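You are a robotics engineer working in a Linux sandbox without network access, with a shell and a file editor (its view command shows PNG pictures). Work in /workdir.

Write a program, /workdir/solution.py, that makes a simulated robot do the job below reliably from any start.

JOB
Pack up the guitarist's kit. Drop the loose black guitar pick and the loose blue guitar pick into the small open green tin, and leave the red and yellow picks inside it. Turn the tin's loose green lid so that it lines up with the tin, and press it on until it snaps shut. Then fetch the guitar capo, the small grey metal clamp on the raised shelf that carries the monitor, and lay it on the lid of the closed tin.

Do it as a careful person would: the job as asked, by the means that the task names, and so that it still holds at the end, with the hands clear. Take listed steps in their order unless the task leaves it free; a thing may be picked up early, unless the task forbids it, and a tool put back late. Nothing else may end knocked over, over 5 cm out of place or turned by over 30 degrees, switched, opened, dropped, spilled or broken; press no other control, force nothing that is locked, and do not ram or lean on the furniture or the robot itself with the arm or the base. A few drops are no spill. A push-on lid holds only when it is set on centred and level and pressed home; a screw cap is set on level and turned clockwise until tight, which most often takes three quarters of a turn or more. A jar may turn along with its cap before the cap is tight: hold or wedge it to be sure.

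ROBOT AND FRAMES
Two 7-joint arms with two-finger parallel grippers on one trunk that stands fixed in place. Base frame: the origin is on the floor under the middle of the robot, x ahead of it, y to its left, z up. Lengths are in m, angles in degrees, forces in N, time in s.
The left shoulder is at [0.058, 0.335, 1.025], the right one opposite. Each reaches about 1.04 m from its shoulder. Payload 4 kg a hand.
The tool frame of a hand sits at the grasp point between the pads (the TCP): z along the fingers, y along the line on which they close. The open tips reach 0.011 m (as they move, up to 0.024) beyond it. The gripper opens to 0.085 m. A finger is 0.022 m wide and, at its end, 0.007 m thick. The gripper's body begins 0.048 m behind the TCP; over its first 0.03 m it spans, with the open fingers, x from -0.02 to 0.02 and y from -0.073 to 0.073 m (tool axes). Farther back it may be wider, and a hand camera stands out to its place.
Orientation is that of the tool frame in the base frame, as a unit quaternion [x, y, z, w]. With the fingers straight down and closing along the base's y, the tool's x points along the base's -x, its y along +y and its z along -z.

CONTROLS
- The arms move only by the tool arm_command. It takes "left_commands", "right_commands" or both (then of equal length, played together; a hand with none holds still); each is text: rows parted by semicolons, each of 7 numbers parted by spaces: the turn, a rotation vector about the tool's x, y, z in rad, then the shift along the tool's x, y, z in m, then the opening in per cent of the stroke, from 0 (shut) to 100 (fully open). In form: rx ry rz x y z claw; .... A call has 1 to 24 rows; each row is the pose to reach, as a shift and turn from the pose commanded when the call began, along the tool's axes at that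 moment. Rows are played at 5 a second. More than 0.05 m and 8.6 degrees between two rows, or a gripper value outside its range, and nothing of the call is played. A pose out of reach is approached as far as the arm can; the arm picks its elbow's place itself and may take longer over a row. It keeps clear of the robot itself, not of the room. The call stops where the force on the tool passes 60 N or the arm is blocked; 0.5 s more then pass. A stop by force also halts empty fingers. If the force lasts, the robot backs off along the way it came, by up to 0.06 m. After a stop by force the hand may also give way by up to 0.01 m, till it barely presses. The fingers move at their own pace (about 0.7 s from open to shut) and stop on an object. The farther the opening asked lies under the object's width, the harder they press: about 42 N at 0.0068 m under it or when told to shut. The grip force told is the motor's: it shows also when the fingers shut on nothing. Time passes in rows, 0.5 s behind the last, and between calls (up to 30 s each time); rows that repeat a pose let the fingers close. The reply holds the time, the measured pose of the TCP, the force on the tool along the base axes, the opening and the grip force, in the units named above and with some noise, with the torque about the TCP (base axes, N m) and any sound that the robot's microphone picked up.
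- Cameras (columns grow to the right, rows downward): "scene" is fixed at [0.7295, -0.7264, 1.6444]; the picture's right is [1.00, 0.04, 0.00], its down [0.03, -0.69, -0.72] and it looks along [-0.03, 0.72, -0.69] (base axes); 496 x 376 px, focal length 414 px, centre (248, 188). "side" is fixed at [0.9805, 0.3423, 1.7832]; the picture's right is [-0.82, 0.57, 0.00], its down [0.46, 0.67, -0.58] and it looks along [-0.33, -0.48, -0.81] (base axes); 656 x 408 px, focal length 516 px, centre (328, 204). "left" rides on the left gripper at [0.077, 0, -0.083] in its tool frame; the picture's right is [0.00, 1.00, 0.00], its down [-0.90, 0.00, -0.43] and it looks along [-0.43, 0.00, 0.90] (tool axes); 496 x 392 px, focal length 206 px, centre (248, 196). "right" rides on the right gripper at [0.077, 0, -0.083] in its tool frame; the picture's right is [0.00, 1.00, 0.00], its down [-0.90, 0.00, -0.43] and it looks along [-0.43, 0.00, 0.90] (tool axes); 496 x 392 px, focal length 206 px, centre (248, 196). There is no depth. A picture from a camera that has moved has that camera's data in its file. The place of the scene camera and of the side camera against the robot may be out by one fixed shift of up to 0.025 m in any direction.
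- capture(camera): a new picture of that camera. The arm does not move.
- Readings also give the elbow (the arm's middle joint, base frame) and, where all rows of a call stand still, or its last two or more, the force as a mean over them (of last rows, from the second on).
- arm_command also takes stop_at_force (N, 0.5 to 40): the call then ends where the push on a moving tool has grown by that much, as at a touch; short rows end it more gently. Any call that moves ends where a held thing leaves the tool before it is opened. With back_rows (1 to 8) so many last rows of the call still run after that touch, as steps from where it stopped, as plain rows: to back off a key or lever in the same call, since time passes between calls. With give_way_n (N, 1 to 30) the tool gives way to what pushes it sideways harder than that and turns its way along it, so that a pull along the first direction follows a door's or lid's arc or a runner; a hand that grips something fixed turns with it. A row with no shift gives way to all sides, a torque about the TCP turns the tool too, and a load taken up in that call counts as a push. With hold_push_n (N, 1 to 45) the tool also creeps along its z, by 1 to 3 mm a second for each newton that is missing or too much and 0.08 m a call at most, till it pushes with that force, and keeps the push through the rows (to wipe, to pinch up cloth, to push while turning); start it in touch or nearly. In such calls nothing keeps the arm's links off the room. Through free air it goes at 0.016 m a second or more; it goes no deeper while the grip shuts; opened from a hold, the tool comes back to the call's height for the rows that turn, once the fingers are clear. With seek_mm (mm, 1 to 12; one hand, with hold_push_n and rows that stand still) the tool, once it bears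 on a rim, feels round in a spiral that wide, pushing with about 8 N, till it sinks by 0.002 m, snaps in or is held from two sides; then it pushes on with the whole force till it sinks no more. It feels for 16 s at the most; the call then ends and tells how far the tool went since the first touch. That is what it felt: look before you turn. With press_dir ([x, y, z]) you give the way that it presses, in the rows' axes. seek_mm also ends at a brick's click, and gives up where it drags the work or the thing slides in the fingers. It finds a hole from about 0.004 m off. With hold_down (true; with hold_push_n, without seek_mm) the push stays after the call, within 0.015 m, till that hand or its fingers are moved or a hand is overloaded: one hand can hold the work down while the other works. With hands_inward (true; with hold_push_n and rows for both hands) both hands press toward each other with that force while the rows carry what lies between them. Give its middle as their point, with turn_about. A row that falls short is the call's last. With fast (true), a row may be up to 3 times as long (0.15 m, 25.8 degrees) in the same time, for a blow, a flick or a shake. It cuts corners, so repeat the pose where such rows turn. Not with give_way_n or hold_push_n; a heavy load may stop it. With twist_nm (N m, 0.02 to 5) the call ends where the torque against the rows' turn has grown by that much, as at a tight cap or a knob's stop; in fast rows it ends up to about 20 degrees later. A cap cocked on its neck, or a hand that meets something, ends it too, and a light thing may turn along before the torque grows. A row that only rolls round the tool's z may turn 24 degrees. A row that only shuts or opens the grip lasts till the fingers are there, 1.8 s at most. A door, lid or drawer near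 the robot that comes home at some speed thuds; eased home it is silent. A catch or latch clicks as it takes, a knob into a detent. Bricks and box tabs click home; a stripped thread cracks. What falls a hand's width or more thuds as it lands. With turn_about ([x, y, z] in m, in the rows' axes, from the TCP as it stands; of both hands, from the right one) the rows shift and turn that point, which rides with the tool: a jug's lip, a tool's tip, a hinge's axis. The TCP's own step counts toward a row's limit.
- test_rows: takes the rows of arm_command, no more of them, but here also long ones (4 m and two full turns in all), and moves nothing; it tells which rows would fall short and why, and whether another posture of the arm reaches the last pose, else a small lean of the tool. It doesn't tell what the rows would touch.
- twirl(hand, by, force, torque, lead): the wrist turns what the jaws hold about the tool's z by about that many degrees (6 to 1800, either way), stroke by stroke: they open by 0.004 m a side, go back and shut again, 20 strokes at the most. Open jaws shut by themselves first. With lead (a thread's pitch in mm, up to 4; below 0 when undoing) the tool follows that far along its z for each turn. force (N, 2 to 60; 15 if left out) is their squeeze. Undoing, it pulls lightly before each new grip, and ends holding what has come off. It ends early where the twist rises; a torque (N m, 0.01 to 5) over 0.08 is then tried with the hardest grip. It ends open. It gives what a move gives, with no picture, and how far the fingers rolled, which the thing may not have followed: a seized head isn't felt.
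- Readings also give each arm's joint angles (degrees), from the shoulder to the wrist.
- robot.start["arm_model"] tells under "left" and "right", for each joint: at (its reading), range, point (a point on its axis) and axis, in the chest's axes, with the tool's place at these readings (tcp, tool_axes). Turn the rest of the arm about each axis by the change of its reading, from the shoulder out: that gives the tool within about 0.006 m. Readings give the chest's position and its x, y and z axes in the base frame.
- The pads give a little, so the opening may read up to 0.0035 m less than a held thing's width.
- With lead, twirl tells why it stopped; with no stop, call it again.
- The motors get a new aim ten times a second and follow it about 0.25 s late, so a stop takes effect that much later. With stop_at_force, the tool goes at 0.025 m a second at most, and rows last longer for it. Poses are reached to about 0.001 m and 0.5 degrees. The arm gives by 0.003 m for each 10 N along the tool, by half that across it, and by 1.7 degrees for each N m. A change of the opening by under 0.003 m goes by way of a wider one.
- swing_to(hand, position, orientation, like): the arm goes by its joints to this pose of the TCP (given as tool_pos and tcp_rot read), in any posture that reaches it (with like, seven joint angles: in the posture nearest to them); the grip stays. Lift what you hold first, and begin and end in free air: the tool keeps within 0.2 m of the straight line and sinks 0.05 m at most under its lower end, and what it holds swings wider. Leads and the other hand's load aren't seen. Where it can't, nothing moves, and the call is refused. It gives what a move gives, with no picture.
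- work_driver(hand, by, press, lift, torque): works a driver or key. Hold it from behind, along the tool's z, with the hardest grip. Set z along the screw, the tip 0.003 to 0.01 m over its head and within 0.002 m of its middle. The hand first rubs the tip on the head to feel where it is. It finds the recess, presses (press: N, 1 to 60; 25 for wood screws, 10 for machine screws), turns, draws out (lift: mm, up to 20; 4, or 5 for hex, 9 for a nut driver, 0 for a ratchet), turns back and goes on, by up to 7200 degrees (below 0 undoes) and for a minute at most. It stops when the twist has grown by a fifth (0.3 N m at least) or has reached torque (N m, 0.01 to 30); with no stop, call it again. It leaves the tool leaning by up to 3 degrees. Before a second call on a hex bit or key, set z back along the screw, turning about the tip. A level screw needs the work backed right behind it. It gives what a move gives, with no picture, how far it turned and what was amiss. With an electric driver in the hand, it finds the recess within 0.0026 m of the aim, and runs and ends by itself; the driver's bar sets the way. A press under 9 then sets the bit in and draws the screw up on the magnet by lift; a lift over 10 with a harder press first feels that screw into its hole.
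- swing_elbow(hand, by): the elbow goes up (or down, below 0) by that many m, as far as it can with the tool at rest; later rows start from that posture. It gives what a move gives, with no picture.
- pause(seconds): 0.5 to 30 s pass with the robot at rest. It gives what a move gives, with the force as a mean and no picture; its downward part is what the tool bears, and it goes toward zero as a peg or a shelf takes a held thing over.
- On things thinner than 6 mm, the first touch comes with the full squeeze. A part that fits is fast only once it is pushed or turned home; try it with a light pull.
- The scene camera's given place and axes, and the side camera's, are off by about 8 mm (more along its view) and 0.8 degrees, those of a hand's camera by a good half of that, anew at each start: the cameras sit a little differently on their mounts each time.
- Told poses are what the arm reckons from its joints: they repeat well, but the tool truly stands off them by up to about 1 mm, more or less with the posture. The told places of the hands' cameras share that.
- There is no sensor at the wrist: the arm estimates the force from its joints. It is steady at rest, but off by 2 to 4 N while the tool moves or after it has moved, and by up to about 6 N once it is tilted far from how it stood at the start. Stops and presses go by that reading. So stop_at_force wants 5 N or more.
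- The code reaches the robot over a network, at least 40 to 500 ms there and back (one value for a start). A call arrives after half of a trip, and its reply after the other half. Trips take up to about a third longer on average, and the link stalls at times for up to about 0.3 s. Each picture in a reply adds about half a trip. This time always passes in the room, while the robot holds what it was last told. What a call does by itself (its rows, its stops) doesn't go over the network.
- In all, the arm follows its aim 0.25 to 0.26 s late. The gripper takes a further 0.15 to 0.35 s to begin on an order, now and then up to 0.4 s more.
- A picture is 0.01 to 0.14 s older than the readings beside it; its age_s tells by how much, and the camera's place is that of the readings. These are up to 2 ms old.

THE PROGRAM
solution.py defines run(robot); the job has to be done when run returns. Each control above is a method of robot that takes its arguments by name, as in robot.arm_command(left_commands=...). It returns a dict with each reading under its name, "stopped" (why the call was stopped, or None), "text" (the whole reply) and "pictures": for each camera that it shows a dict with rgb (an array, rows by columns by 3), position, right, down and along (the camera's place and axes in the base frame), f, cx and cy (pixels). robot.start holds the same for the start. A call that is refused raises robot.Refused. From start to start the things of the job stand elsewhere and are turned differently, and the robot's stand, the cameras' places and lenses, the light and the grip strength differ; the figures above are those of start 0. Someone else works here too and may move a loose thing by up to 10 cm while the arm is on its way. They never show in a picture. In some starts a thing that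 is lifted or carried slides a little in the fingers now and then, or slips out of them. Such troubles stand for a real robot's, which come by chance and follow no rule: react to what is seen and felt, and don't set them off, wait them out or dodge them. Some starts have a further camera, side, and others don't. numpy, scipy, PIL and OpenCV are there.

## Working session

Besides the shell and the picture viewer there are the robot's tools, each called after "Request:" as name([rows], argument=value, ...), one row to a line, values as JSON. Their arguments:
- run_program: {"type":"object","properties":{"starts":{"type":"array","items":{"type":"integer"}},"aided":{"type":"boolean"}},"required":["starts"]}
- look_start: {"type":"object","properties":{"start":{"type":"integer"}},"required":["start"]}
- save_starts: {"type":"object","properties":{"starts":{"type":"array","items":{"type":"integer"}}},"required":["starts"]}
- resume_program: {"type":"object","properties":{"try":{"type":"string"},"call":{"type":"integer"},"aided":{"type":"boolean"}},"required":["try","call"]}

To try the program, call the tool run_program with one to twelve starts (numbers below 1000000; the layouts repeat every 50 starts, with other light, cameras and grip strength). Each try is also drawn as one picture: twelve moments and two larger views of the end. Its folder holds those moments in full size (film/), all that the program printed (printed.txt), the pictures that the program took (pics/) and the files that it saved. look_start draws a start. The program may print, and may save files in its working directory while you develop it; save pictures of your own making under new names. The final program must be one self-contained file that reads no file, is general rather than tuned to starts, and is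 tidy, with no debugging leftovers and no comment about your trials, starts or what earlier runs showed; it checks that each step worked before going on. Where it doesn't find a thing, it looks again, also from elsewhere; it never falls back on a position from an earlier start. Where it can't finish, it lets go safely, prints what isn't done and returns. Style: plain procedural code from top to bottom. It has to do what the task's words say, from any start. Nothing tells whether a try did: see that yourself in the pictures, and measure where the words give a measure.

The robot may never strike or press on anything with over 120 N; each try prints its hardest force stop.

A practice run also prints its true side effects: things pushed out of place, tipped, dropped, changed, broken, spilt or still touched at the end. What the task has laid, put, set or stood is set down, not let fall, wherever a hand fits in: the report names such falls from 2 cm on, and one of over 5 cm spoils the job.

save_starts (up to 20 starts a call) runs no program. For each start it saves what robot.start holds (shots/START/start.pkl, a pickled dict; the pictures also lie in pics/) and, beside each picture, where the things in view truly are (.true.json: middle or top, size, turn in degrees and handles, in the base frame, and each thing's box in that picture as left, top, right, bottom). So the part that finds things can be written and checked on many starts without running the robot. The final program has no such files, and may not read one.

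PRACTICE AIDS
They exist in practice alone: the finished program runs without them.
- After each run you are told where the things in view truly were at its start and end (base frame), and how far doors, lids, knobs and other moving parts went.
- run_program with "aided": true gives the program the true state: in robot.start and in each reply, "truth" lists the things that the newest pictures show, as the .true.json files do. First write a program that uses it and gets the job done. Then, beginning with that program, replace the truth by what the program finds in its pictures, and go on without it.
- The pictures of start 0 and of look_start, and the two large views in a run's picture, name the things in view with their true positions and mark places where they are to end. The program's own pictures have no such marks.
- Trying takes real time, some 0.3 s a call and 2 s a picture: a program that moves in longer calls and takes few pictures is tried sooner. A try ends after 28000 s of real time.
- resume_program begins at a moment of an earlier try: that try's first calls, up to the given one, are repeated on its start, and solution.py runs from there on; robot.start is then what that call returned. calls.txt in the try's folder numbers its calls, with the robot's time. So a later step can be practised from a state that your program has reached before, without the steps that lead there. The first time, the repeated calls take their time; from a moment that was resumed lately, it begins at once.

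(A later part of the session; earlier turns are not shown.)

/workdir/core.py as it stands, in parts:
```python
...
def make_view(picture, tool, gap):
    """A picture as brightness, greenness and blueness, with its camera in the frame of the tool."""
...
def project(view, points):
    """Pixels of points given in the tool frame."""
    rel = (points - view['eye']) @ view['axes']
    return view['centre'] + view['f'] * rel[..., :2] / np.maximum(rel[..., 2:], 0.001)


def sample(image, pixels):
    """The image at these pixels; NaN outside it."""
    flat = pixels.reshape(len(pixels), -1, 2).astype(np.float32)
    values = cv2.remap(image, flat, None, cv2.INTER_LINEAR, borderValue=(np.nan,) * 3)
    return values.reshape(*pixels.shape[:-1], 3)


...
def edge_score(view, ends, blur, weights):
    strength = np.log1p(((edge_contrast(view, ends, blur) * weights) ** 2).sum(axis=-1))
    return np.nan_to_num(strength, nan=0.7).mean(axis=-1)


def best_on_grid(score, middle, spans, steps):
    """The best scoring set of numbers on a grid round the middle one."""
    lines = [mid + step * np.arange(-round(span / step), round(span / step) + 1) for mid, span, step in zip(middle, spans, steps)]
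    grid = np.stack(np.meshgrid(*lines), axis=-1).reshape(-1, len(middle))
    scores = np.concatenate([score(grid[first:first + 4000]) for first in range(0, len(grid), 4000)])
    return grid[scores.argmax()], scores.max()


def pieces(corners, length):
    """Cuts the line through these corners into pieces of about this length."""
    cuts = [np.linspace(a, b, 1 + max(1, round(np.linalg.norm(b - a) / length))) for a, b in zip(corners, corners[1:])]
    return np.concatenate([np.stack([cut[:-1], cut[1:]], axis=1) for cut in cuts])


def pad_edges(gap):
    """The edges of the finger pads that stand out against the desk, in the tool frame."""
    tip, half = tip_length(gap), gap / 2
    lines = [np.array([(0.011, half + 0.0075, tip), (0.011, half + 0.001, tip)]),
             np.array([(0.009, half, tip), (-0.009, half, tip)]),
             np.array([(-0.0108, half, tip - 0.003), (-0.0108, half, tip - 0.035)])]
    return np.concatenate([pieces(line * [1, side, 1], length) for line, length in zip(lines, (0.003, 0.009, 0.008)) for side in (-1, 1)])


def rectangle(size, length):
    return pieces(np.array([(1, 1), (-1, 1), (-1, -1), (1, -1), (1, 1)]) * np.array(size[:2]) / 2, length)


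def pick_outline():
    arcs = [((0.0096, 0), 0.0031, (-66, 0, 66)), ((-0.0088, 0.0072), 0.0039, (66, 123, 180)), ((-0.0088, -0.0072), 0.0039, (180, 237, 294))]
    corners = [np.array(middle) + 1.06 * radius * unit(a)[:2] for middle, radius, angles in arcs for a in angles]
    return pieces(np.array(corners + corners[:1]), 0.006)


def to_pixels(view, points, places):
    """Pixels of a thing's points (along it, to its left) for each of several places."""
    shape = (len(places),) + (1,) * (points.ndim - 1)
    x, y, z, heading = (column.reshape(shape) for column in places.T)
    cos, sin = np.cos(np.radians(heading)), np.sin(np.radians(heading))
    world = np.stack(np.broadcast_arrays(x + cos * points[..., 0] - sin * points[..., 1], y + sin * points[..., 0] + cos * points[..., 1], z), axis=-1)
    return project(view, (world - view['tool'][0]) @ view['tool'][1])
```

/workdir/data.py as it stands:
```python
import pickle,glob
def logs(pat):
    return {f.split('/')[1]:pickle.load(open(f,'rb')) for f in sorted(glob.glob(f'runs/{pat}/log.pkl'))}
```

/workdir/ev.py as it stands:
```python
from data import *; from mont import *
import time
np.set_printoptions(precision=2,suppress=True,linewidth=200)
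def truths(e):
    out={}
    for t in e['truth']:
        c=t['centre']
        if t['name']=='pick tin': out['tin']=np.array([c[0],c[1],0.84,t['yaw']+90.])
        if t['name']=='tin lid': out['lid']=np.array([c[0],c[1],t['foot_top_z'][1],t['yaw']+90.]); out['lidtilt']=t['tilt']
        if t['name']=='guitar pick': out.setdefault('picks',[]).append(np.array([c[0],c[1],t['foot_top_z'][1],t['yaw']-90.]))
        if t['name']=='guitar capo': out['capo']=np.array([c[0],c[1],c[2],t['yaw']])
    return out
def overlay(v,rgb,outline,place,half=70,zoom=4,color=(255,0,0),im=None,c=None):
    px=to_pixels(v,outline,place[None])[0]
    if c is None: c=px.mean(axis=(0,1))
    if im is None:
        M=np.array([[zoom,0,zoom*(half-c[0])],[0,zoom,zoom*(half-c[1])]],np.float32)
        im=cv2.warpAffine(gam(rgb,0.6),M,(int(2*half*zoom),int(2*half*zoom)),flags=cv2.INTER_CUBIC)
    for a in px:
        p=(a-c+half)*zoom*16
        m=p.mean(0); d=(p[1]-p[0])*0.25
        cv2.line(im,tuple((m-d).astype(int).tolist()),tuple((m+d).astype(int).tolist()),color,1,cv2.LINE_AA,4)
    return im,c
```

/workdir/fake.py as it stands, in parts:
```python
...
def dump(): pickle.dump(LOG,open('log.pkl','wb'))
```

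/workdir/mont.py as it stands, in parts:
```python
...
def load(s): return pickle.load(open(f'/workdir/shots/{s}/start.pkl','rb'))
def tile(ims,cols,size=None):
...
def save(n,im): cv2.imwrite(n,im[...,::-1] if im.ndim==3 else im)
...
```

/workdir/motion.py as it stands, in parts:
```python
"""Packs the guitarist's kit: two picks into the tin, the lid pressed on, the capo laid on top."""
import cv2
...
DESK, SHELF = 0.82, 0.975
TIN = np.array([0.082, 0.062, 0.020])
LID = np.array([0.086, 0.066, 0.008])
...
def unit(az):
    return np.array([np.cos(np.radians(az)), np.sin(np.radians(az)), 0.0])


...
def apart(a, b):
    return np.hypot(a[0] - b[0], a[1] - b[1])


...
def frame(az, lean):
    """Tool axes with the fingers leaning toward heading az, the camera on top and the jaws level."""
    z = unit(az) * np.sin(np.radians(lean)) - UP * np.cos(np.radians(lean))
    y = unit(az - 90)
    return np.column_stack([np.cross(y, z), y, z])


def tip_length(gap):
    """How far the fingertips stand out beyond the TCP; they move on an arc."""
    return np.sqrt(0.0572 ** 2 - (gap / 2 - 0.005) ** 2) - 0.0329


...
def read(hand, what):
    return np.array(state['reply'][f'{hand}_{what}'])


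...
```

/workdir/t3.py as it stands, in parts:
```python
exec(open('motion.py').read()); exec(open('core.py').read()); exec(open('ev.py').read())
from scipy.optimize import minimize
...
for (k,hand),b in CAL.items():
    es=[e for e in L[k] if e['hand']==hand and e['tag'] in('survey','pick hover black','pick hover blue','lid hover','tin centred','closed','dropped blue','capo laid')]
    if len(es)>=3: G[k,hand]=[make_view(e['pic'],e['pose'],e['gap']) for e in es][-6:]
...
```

View /workdir/v/a.png

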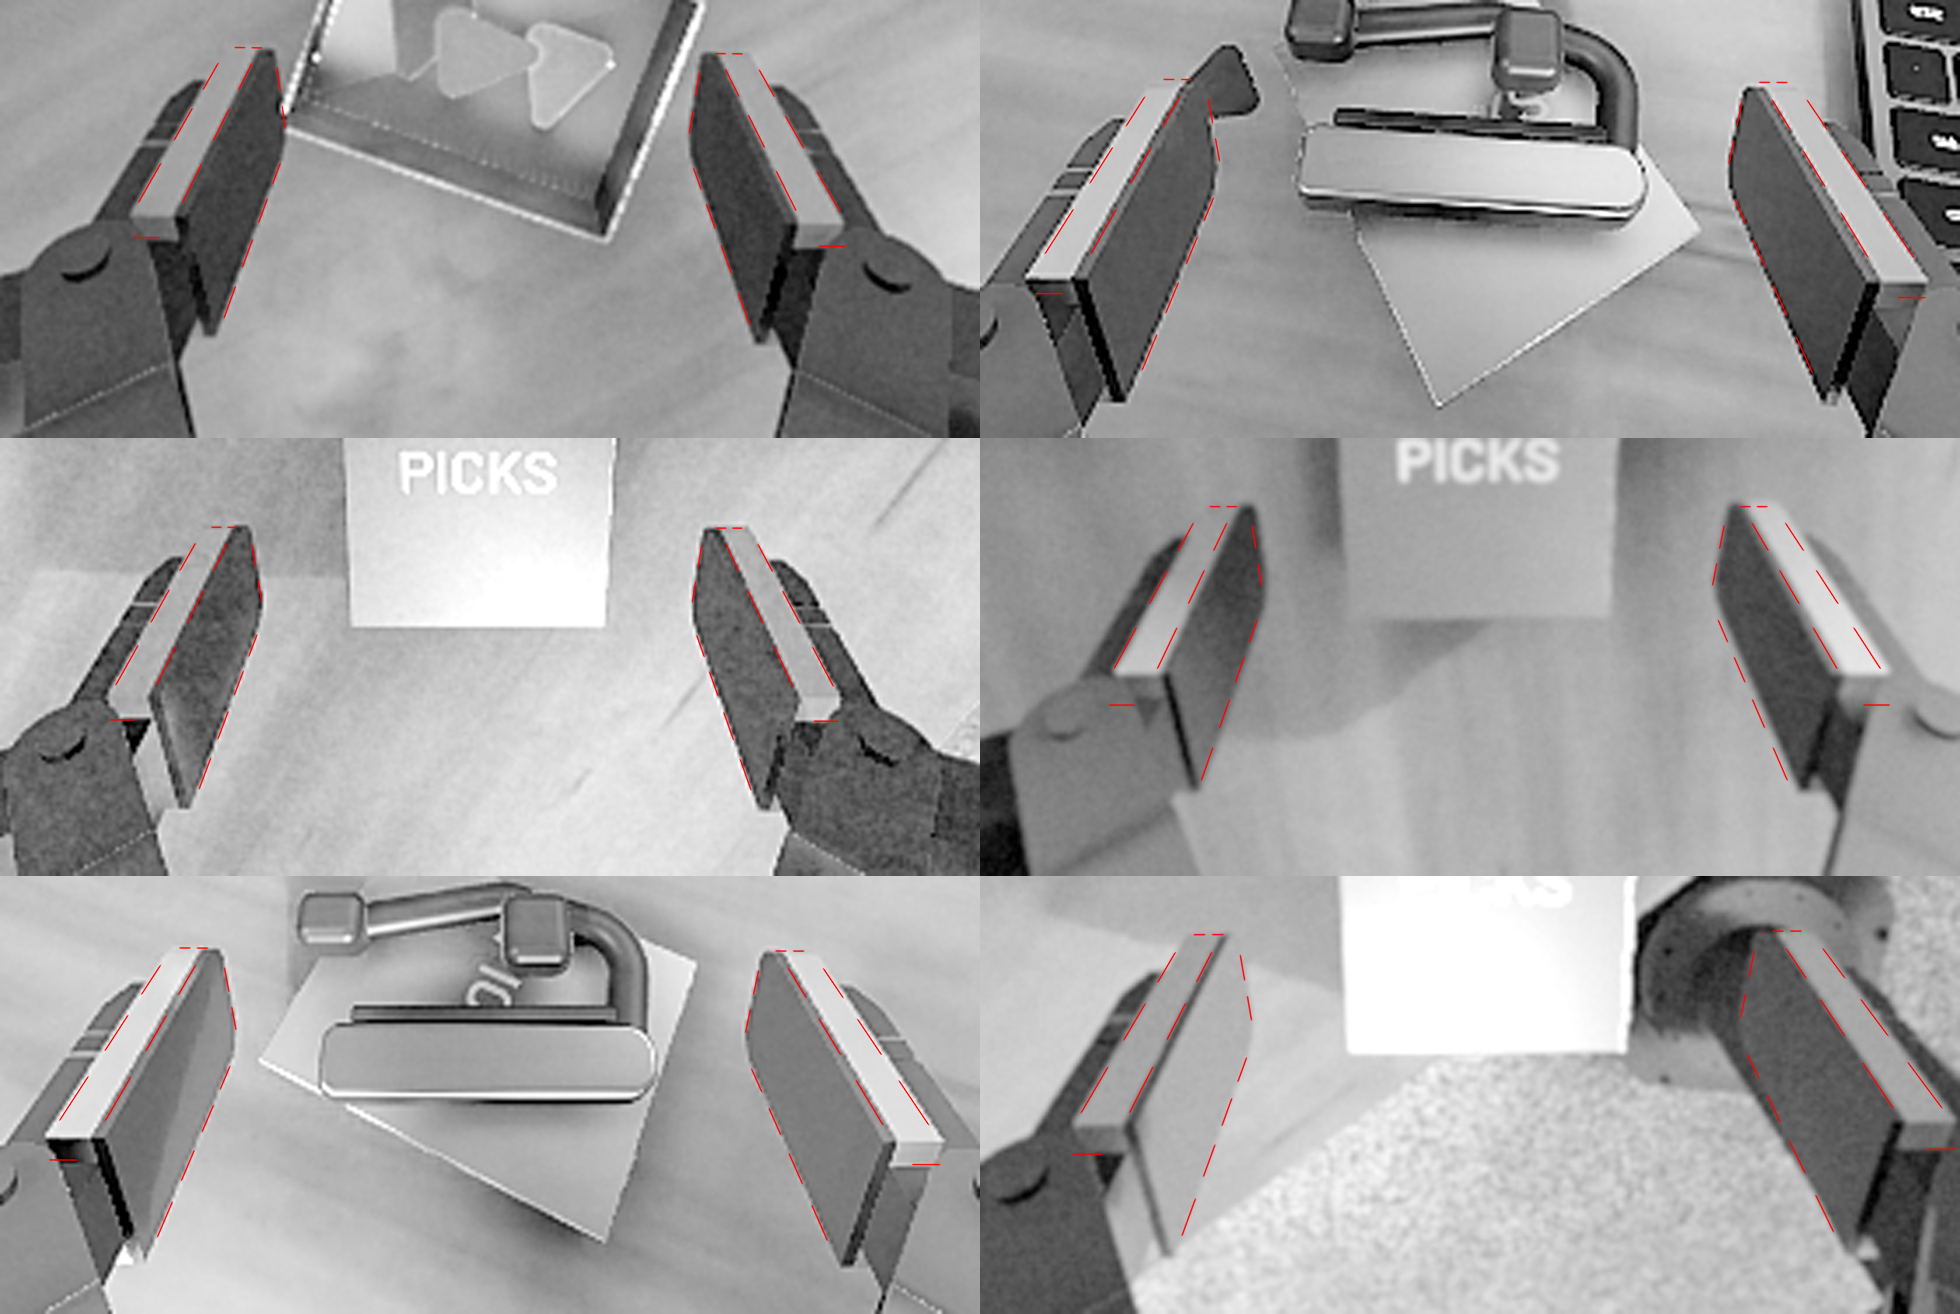

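```bash
cd /workdir; cat > t4.py <<'E'
exec(open('motion.py').read()); exec(open('core.py').read()); exec(open('ev.py').read())
L={**logs('016*'),**logs('013*')}
def model(gap,p,n):
    tip,half=tip_length(gap)+p[0],gap/2+p[1]
    xt=0.011+p[2]; xl=-0.011+p[3]
    lines=[([(xt,half+0.007,tip),(xt,half+0.0015,tip)],0.003),
           ([(0.008,half,tip),(-0.008,half,tip)],0.008),
           ([(xl,half,tip-0.003),(xl,half,tip-0.033)],0.008),
           ([(xt,half+0.008+p[4],tip-0.002),(xt,half+0.008+p[4],tip-0.033)],0.011),
           ([(xt,half+0.0015+p[5],tip-0.002),(xt,half+0.0015+p[5],tip-0.033)],0.011)][:n]
    return np.concatenate([pieces(np.array(l)*[1,s,1],n) for l,n in lines for s in(-1,1)])
def calib(views,p,n):
    def score(shifts,blur):
        tot=0
        for v in views:
            px=project(v,model(v['gap'],p,n)[None]-shifts[:,None,None,:3])
            a=np.radians(shifts[:,3])[:,None,None]; d=px-v['centre']
            px=v['centre']+np.stack([d[...,0]*np.cos(a)+d[...,1]*np.sin(a),-d[...,0]*np.sin(a)+d[...,1]*np.cos(a)],-1)
            tot=tot+edge_score(v,px,blur,np.array([8,8,8]))
        return tot/len(views)
    b,s=best_on_grid(lambda g:score(g,1.6),[0,0,0,0],[0.014,0.014,0.016,0],[0.001,0.001,0.002,1])
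    st=np.array([0.0006,0.0006,0.001,0.4])
    for i in range(6):
        b,s=best_on_grid(lambda g:score(g,0.8),b,2*st,st); st=st*0.6
    return b,s
def fit(v,outline,guess,w,freez=False):
    b,s=best_on_grid(lambda g:edge_score(v,to_pixels(v,outline,g),1.6,w),guess,[0.005,0.005,0,4],[0.001,0.001,1,2])
    st=np.array([0.0005,0.0005,0.001,1])
    for i in range(6):
        b,s=best_on_grid(lambda g:edge_score(v,to_pixels(v,outline,g),0.8,w),b,2*st*[1,1,freez,1],st); st=st*0.6
    return b,s
for p,n in(([0,0,-0.75,1.2,-0.3,0.9],5),([0,0,-0.75,1.2,-0.3,0.9],3),([-0.8,0,-0.6,0.6,-0.3,0.7],5)):
  R={}
  for k,l in L.items():
    for hand in('left','right'):
      es=[e for e in l if e['hand']==hand and e['tag'] in('survey','pick hover black','pick hover blue','lid hover','tin centred','capo laid')]
      if not es: continue
      vs=[make_view(e['pic'],e['pose'],e['gap']) for e in es]
      b,s=calib(vs[-5:],np.array(p)/1000,n)
      for e,v in zip(es,vs):
        v['eye']=v['eye']+b[:3]; v['axes']=v['axes']@Rotation.from_rotvec([0,0,np.radians(b[3])]).as_matrix()
        T=truths(e); Y=e['pose'][1][:,1]; A=np.cross([0,0,1],Y)
        if e['tag'].startswith('pick hover'):
            t=min(T['picks'],key=lambda p:apart(p,e['pose'][0])); t[2]=0.8212; o=pick_outline(); fz=False
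        elif e['tag']=='lid hover': t=T['lid']; o=rectangle(LID,0.01); fz=True
        elif e['tag']=='tin centred': t=T['tin']; o=rectangle(TIN,0.01); fz=True
        else: continue
        f,s=fit(v,o,t,np.array([8,25,12]),fz); d=(f-t)[:3]*1000
        R.setdefault(e['tag'][:8],[]).append([d@A,d@Y,d[2],f[3]-t[3]])
  print(p,n)
  for t,r in R.items(): print('  ',t,np.mean(r,0),np.std(r,0))
E
time python3 t4.py
```

```text
[0, 0, -0.75, 1.2, -0.3, 0.9] 5
   pick hov [ 1.12 -0.18  0.    0.19] [0.6  0.59 0.   0.91]
   tin cent [ 0.63 -0.21 -2.14 -0.26] [0.81 0.99 1.07 0.36]
   lid hove [ 0.91  0.15  0.25 -0.04] [0.34 0.32 0.45 0.16]
[0, 0, -0.75, 1.2, -0.3, 0.9] 3
   pick hov [ 1.1  -0.18  0.    0.13] [0.59 0.57 0.   0.82]
   tin cent [ 0.84 -0.26 -1.79 -0.25] [0.79 1.   1.02 0.34]
   lid hove [1.06 0.11 0.64 0.  ] [0.34 0.28 0.44 0.16]
[-0.8, 0, -0.6, 0.6, -0.3, 0.7] 5
   pick hov [ 0.64 -0.16  0.    0.13] [0.6  0.59 0.   0.85]
   tin cent [ 0.47  0.04 -1.57 -0.17] [0.55 0.77 1.06 0.37]
   lid hove [ 0.62  0.16  0.78 -0.02] [0.34 0.35 0.5  0.23]
real	1m7.729s
user	1m5.685s
sys	0m5.534s
```

```bash
cd /workdir; python3 - <<'E'
import re
s=open('core.py').read()
a=s.index('def pad_edges'); b=s.index('def rectangle')
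s=s[:a]+'''def pad_edges(gap):
    """The visible edges of the finger pads, in the tool frame."""
    edges = ((((10.4, 7, 0.8), (10.4, 1.5, 0.8)), 3), (((8, 0, 0.8), (-8, 0, 0.8)), 8), (((-10.4, 0, 4), (-10.4, 0, 34)), 8),
             (((10.4, 7.7, 3), (10.4, 7.7, 34)), 11), (((10.4, 2.2, 3), (10.4, 2.2, 34)), 11))
    one = np.concatenate([pieces(np.array(ends), length) for ends, length in edges]) * [0.001, 0.001, -0.001] + [0, gap / 2, tip_length(gap)]
    return np.concatenate([one, one * [1, -1, 1]])


def fit_mount(views):
    """Shift and roll of a hand's camera on its mount, from where the finger pads appear."""
    def score(mounts, blur):
        total = 0
        for view in views:
            pixels = project(view, pad_edges(view['gap']) - mounts[:, None, None, :3]) - view['centre']
            roll = np.radians(mounts[:, 3])[:, None, None, None]
            total = total + edge_score(view, view['centre'] + pixels + roll * pixels[..., ::-1] * [1, -1], blur, 8)
        return total
    mount, _ = best_on_grid(lambda mounts: score(mounts, 1.6), np.zeros(4), (0.016, 0.016, 0.018, 0), (0.001, 0.001, 0.002, 1))
    for shrink in 0.6 ** np.arange(5):
        steps = shrink * np.array([0.0006, 0.0006, 0.001, 0.4])
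        mount, _ = best_on_grid(lambda mounts: score(mounts, 0.8), mount, 2 * steps, steps)
    return mount


'''+s[b:]
open('core.py','w').write(s)
E
cat >> ev.py <<'E'
import os
def mounts(L):
    C=pickle.load(open('mounts.pkl','rb')) if os.path.exists('mounts.pkl') else {}
    for k,l in L.items():
        for hand in('left','right'):
            if (k,hand) in C: continue
            es=[e for e in l if e['hand']==hand and e['tag'] in('survey','pick hover black','pick hover blue','lid hover','tin centred','capo laid','shelf')]
            if es: C[k,hand]=fit_mount([make_view(e['pic'],e['pose'],e['gap']) for e in es][:6])
    pickle.dump(C,open('mounts.pkl','wb')); return C
def cview(e,b):
    v=make_view(e['pic'],e['pose'],e['gap'])
    v['eye']=v['eye']+b[:3]; v['axes']=v['axes']@Rotation.from_rotvec([0,0,np.radians(b[3])]).as_matrix(); return v
def rect(v,img,place,half,res):
    a=np.arange(-half[0],half[0],res)+res/2; b=np.arange(-half[1],half[1],res)+res/2
    P=np.stack(np.meshgrid(-a,-b,indexing='ij'),-1)
    px=to_pixels(v,P,place[None])[0].astype(np.float32)
    return cv2.remap(img,px,None,cv2.INTER_CUBIC)
E
cat > t5.py <<'E'
exec(open('motion.py').read()); exec(open('core.py').read()); exec(open('ev.py').read())
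L={**logs('016*'),**logs('013*')}; C=mounts(L)
ims=[];im2=[]
for k,l in L.items():
    for e in l:
        if e['tag']=='tin centred':
            v=cview(e,C[k,e['hand']]); t=truths(e)['tin']
            if unit(t[3])@e['pose'][1][:,2]<0: t[3]+=180
            r=rect(v,gam(e['pic']['rgb'],0.6),t,(0.05,0.04),0.00017)
            g=rect(v,v['image'][...,1],t,(0.05,0.04),0.00017); g=np.dstack([np.clip((g+0.25)*500,0,255).astype(np.uint8)]*3)
            for im in(r,g):
                for s1 in(-1,1):
                    for s2 in(-1,1): cv2.circle(im,(int(im.shape[1]/2+s1*0.031/0.00017),int(im.shape[0]/2+s2*0.041/0.00017)),2,(255,0,0),-1)
            ims.append(r); im2.append(g)
save('v/a.png',tile(ims,4)); save('v/b.png',tile(im2,4))
E
python3 t5.py
```

```text
(no output)
```

View /workdir/v/a.png

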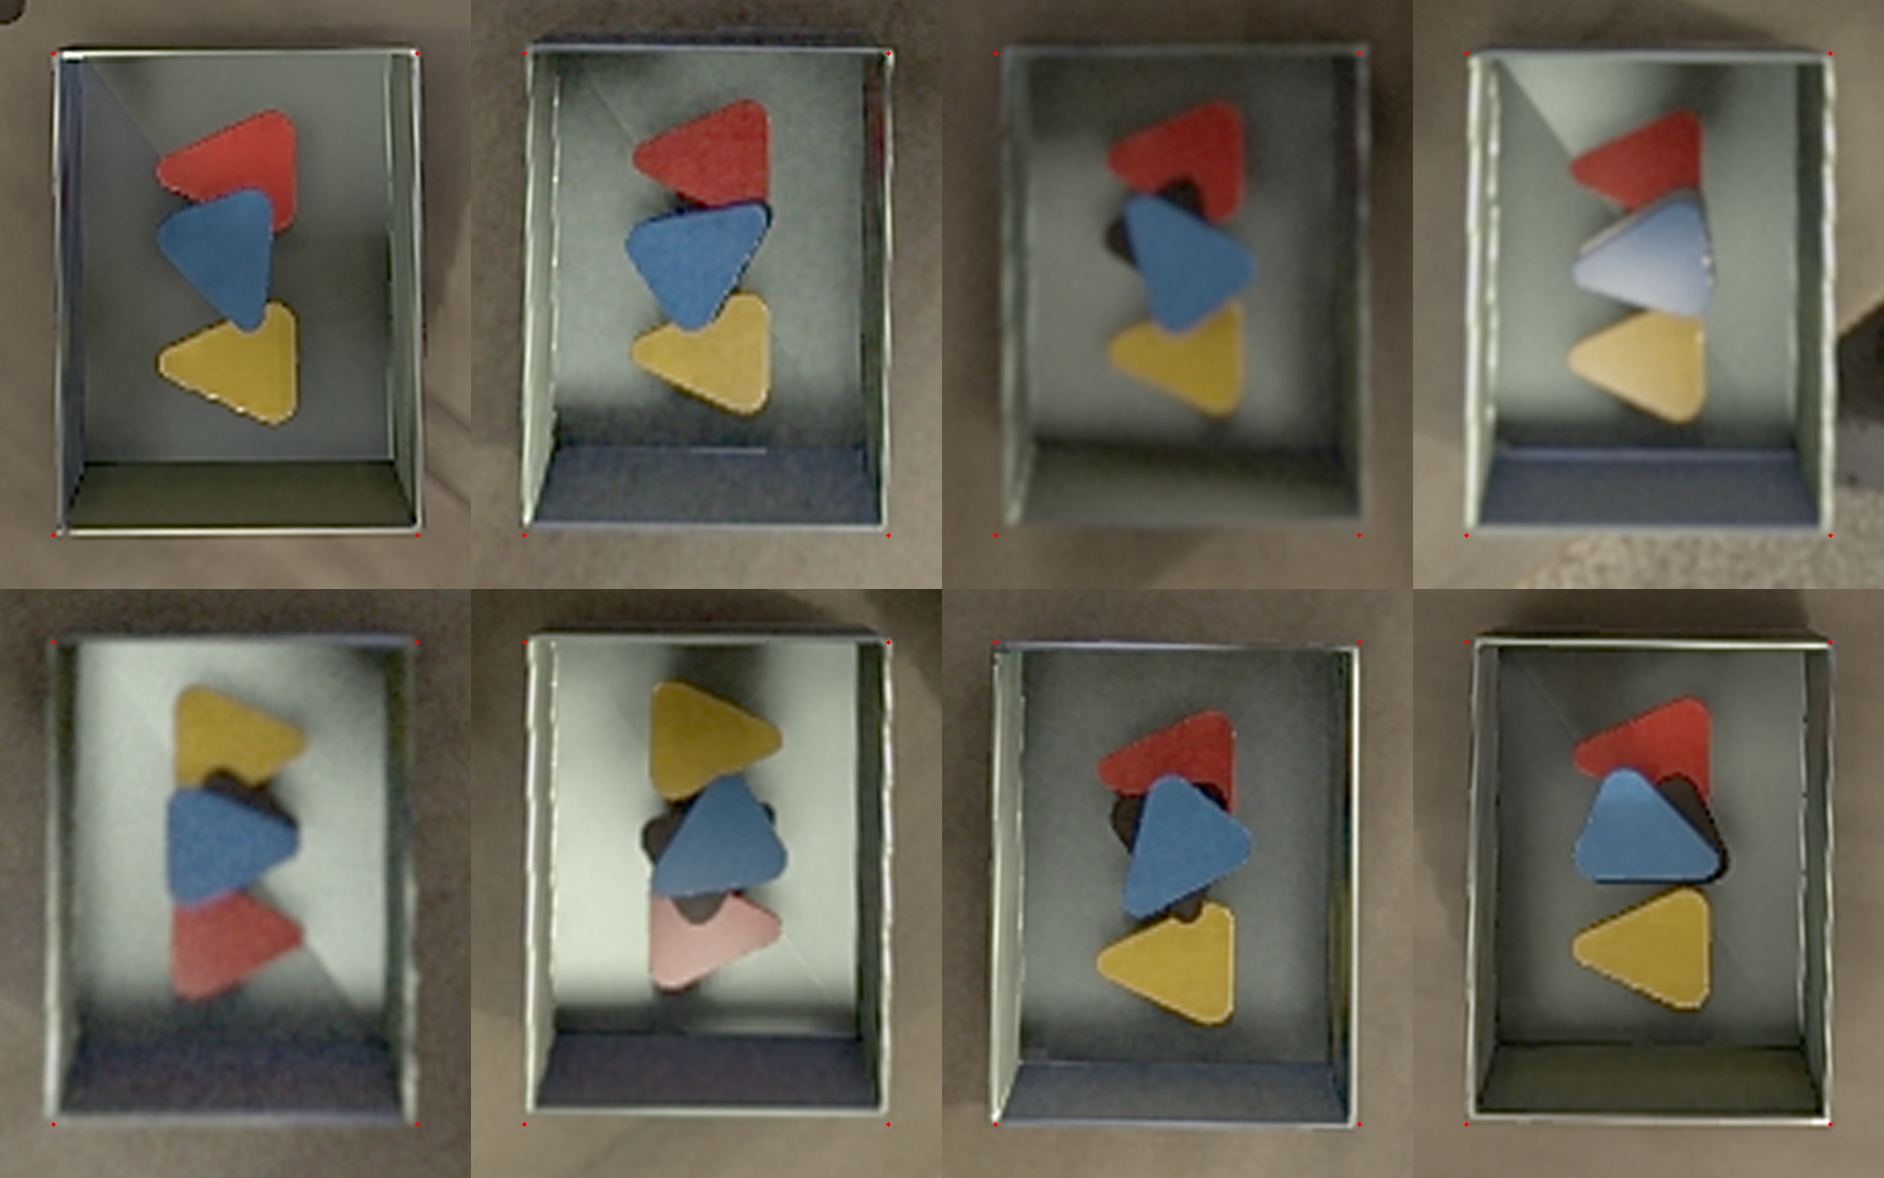

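View /workdir/v/b.png

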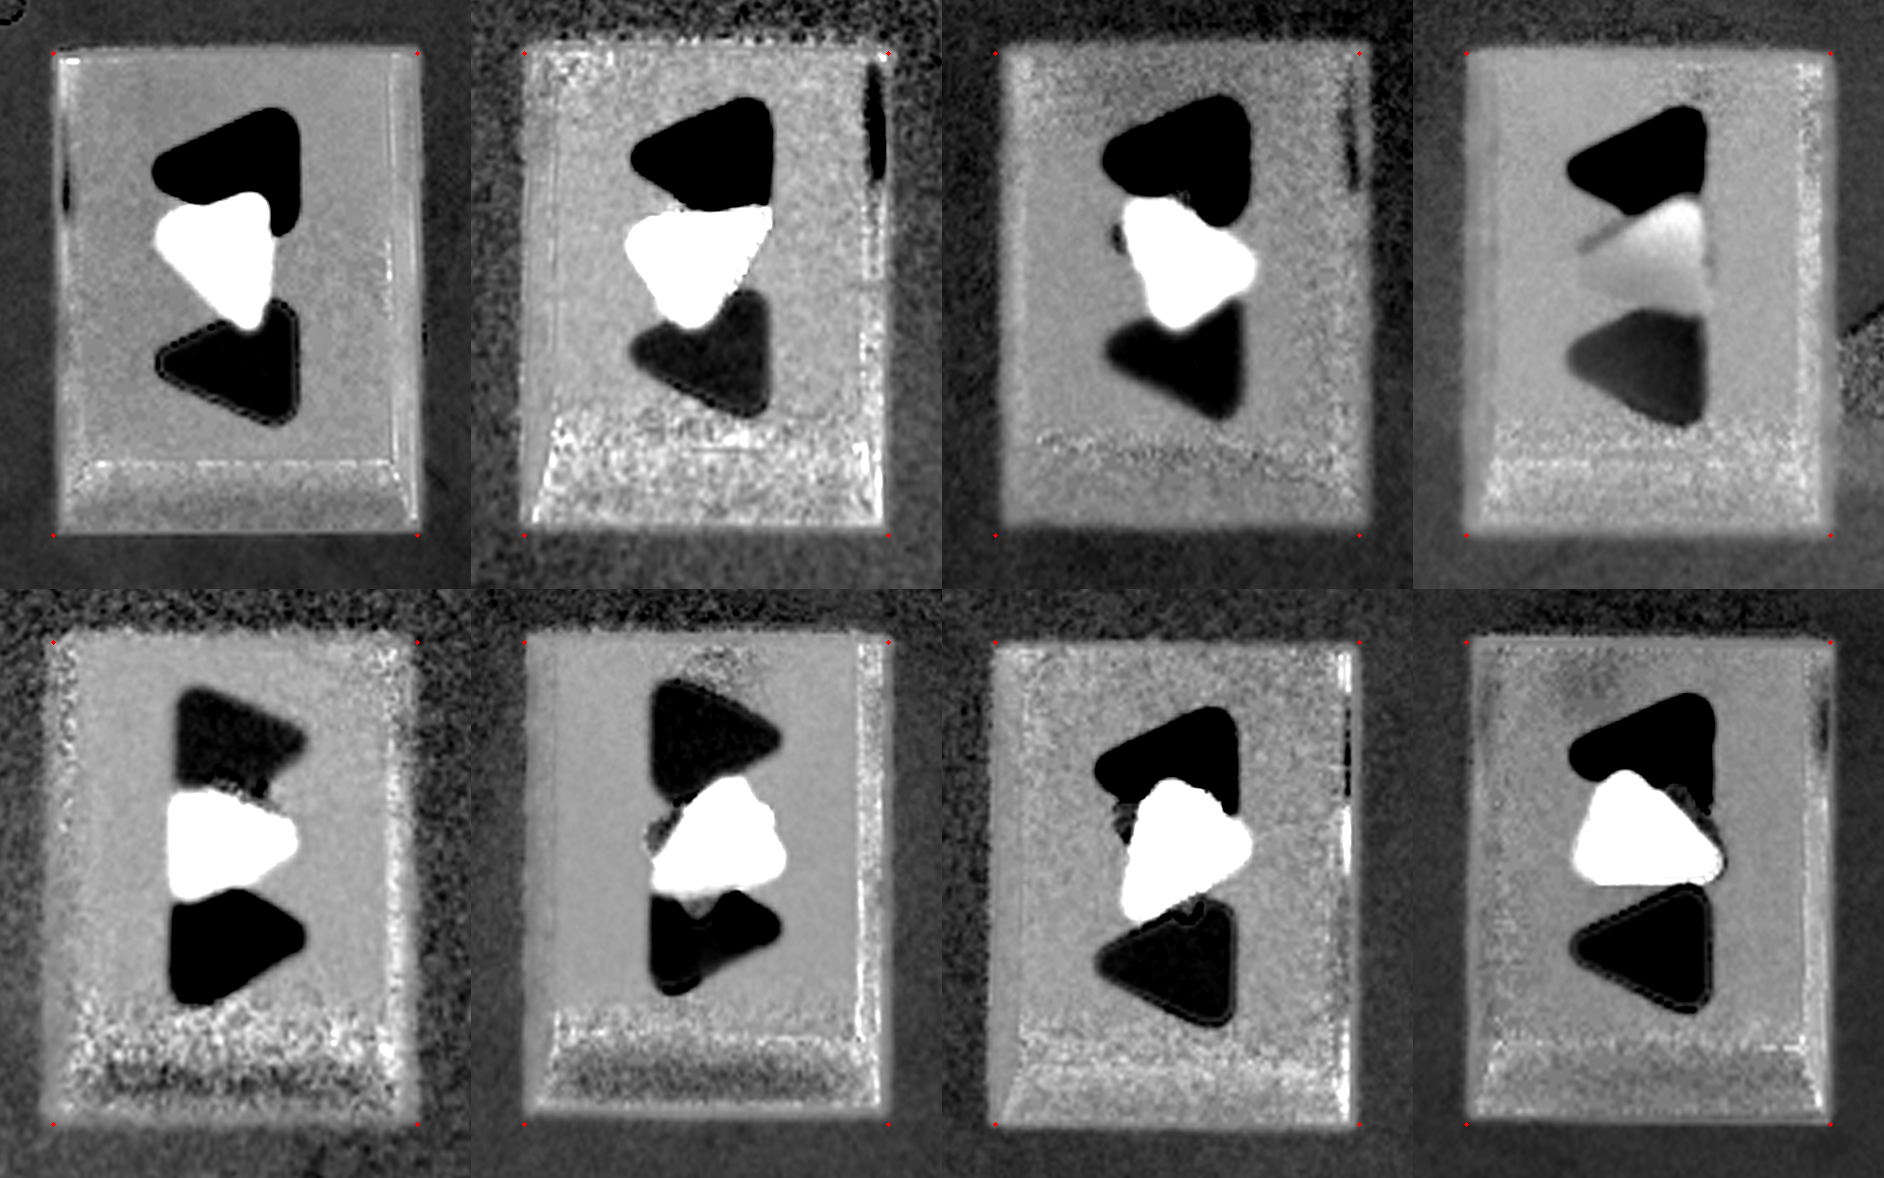

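```bash
cd /workdir; cat >> core.py <<'E'


def hide(view, points):
    """Leaves out of a view what lies behind the solid spanned by these points of the tool frame."""
    hull = cv2.convexHull(np.round(project(view, points)).astype(np.int32))
    covered = cv2.dilate(cv2.fillConvexPoly(np.zeros(view['image'].shape[:2], np.uint8), hull, 1), np.ones((5, 5)))
    view.update(hidden=view.get('hidden', 0) + np.where(covered, np.nan, 0).astype(np.float32)[..., None], smooth={})


def hide_gripper(view):
    tip, half = tip_length(view['gap']), view['gap'] / 2
    for side in (-1, 1):
        pad = [(x, half + out, tip - back) for x in (-0.011, 0.011) for out, back in ((0, 0), (0.008, 0), (0.015, 0.009), (0, 0.038), (0.02, 0.038))]
        links = [(x, y, z) for x in (-0.014, 0.02) for y, z in ((half + 0.002, tip - 0.036), (half + 0.034, tip - 0.034), (0.08, -0.07), (0.005, -0.09))]
        hide(view, np.array(pad) * [1, side, 1])
        hide(view, np.array(links) * [1, side, 1])
    hide(view, np.array([(x, y, z) for x, z in ((0.02, -0.062), (0.05, -0.1), (0, -0.1)) for y in (-0.04, 0.04)]))
E
cat > t5.py <<'E'
exec(open('motion.py').read()); exec(open('core.py').read()); exec(open('ev.py').read())
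L={**logs('016*'),**logs('013*')}; C=mounts(L)
ims=[]
for k in list(L)[1:4]:
    for tag in('survey','pick hover blue','tin hover','dropped blue'):
        e=[e for e in L[k] if e['tag']==tag][-1]
        v=cview(e,C[k,e['hand']]); hide_gripper(v)
        im=gam(e['pic']['rgb'],0.5); m=np.isnan(v['hidden'][...,0]).astype(np.uint8)
        im[(m-cv2.erode(m,np.ones((3,3))))>0]=(255,0,0); ims.append(im[190:])
save('v/a.png',tile(ims,4))
MAP=np.stack(np.meshgrid(np.arange(0.94,0.48,-0.0015),np.arange(0.55,-0.3,-0.0015),indexing='ij'),axis=-1)
ims=[]
for k in ('016_start53','016_start61','016_start66','013_start2'):
    e=L[k][2]; v=cview(e,C[k,e['hand']]); hide_gripper(v)
    m=sample(cv2.GaussianBlur(v['image'],(0,0),1)+v['hidden'],to_pixels(v,MAP,np.array([[0,0,DESK,0]]))[0])
    med=np.nanmedian(m,axis=(0,1)); print(med)
    for c,g in zip(range(3),(90,500,300)): ims.append(np.nan_to_num(np.clip(128+(m[...,c]-med[c])*g,0,255)).astype(np.uint8))
save('v/b.png',tile(ims,3))
E
python3 t5.py
```

```text
[ 4.16 -0.19 -0.27]
[ 3.87 -0.18 -0.26]
[ 4.13 -0.14 -0.26]
[ 4.   -0.15 -0.24]
```

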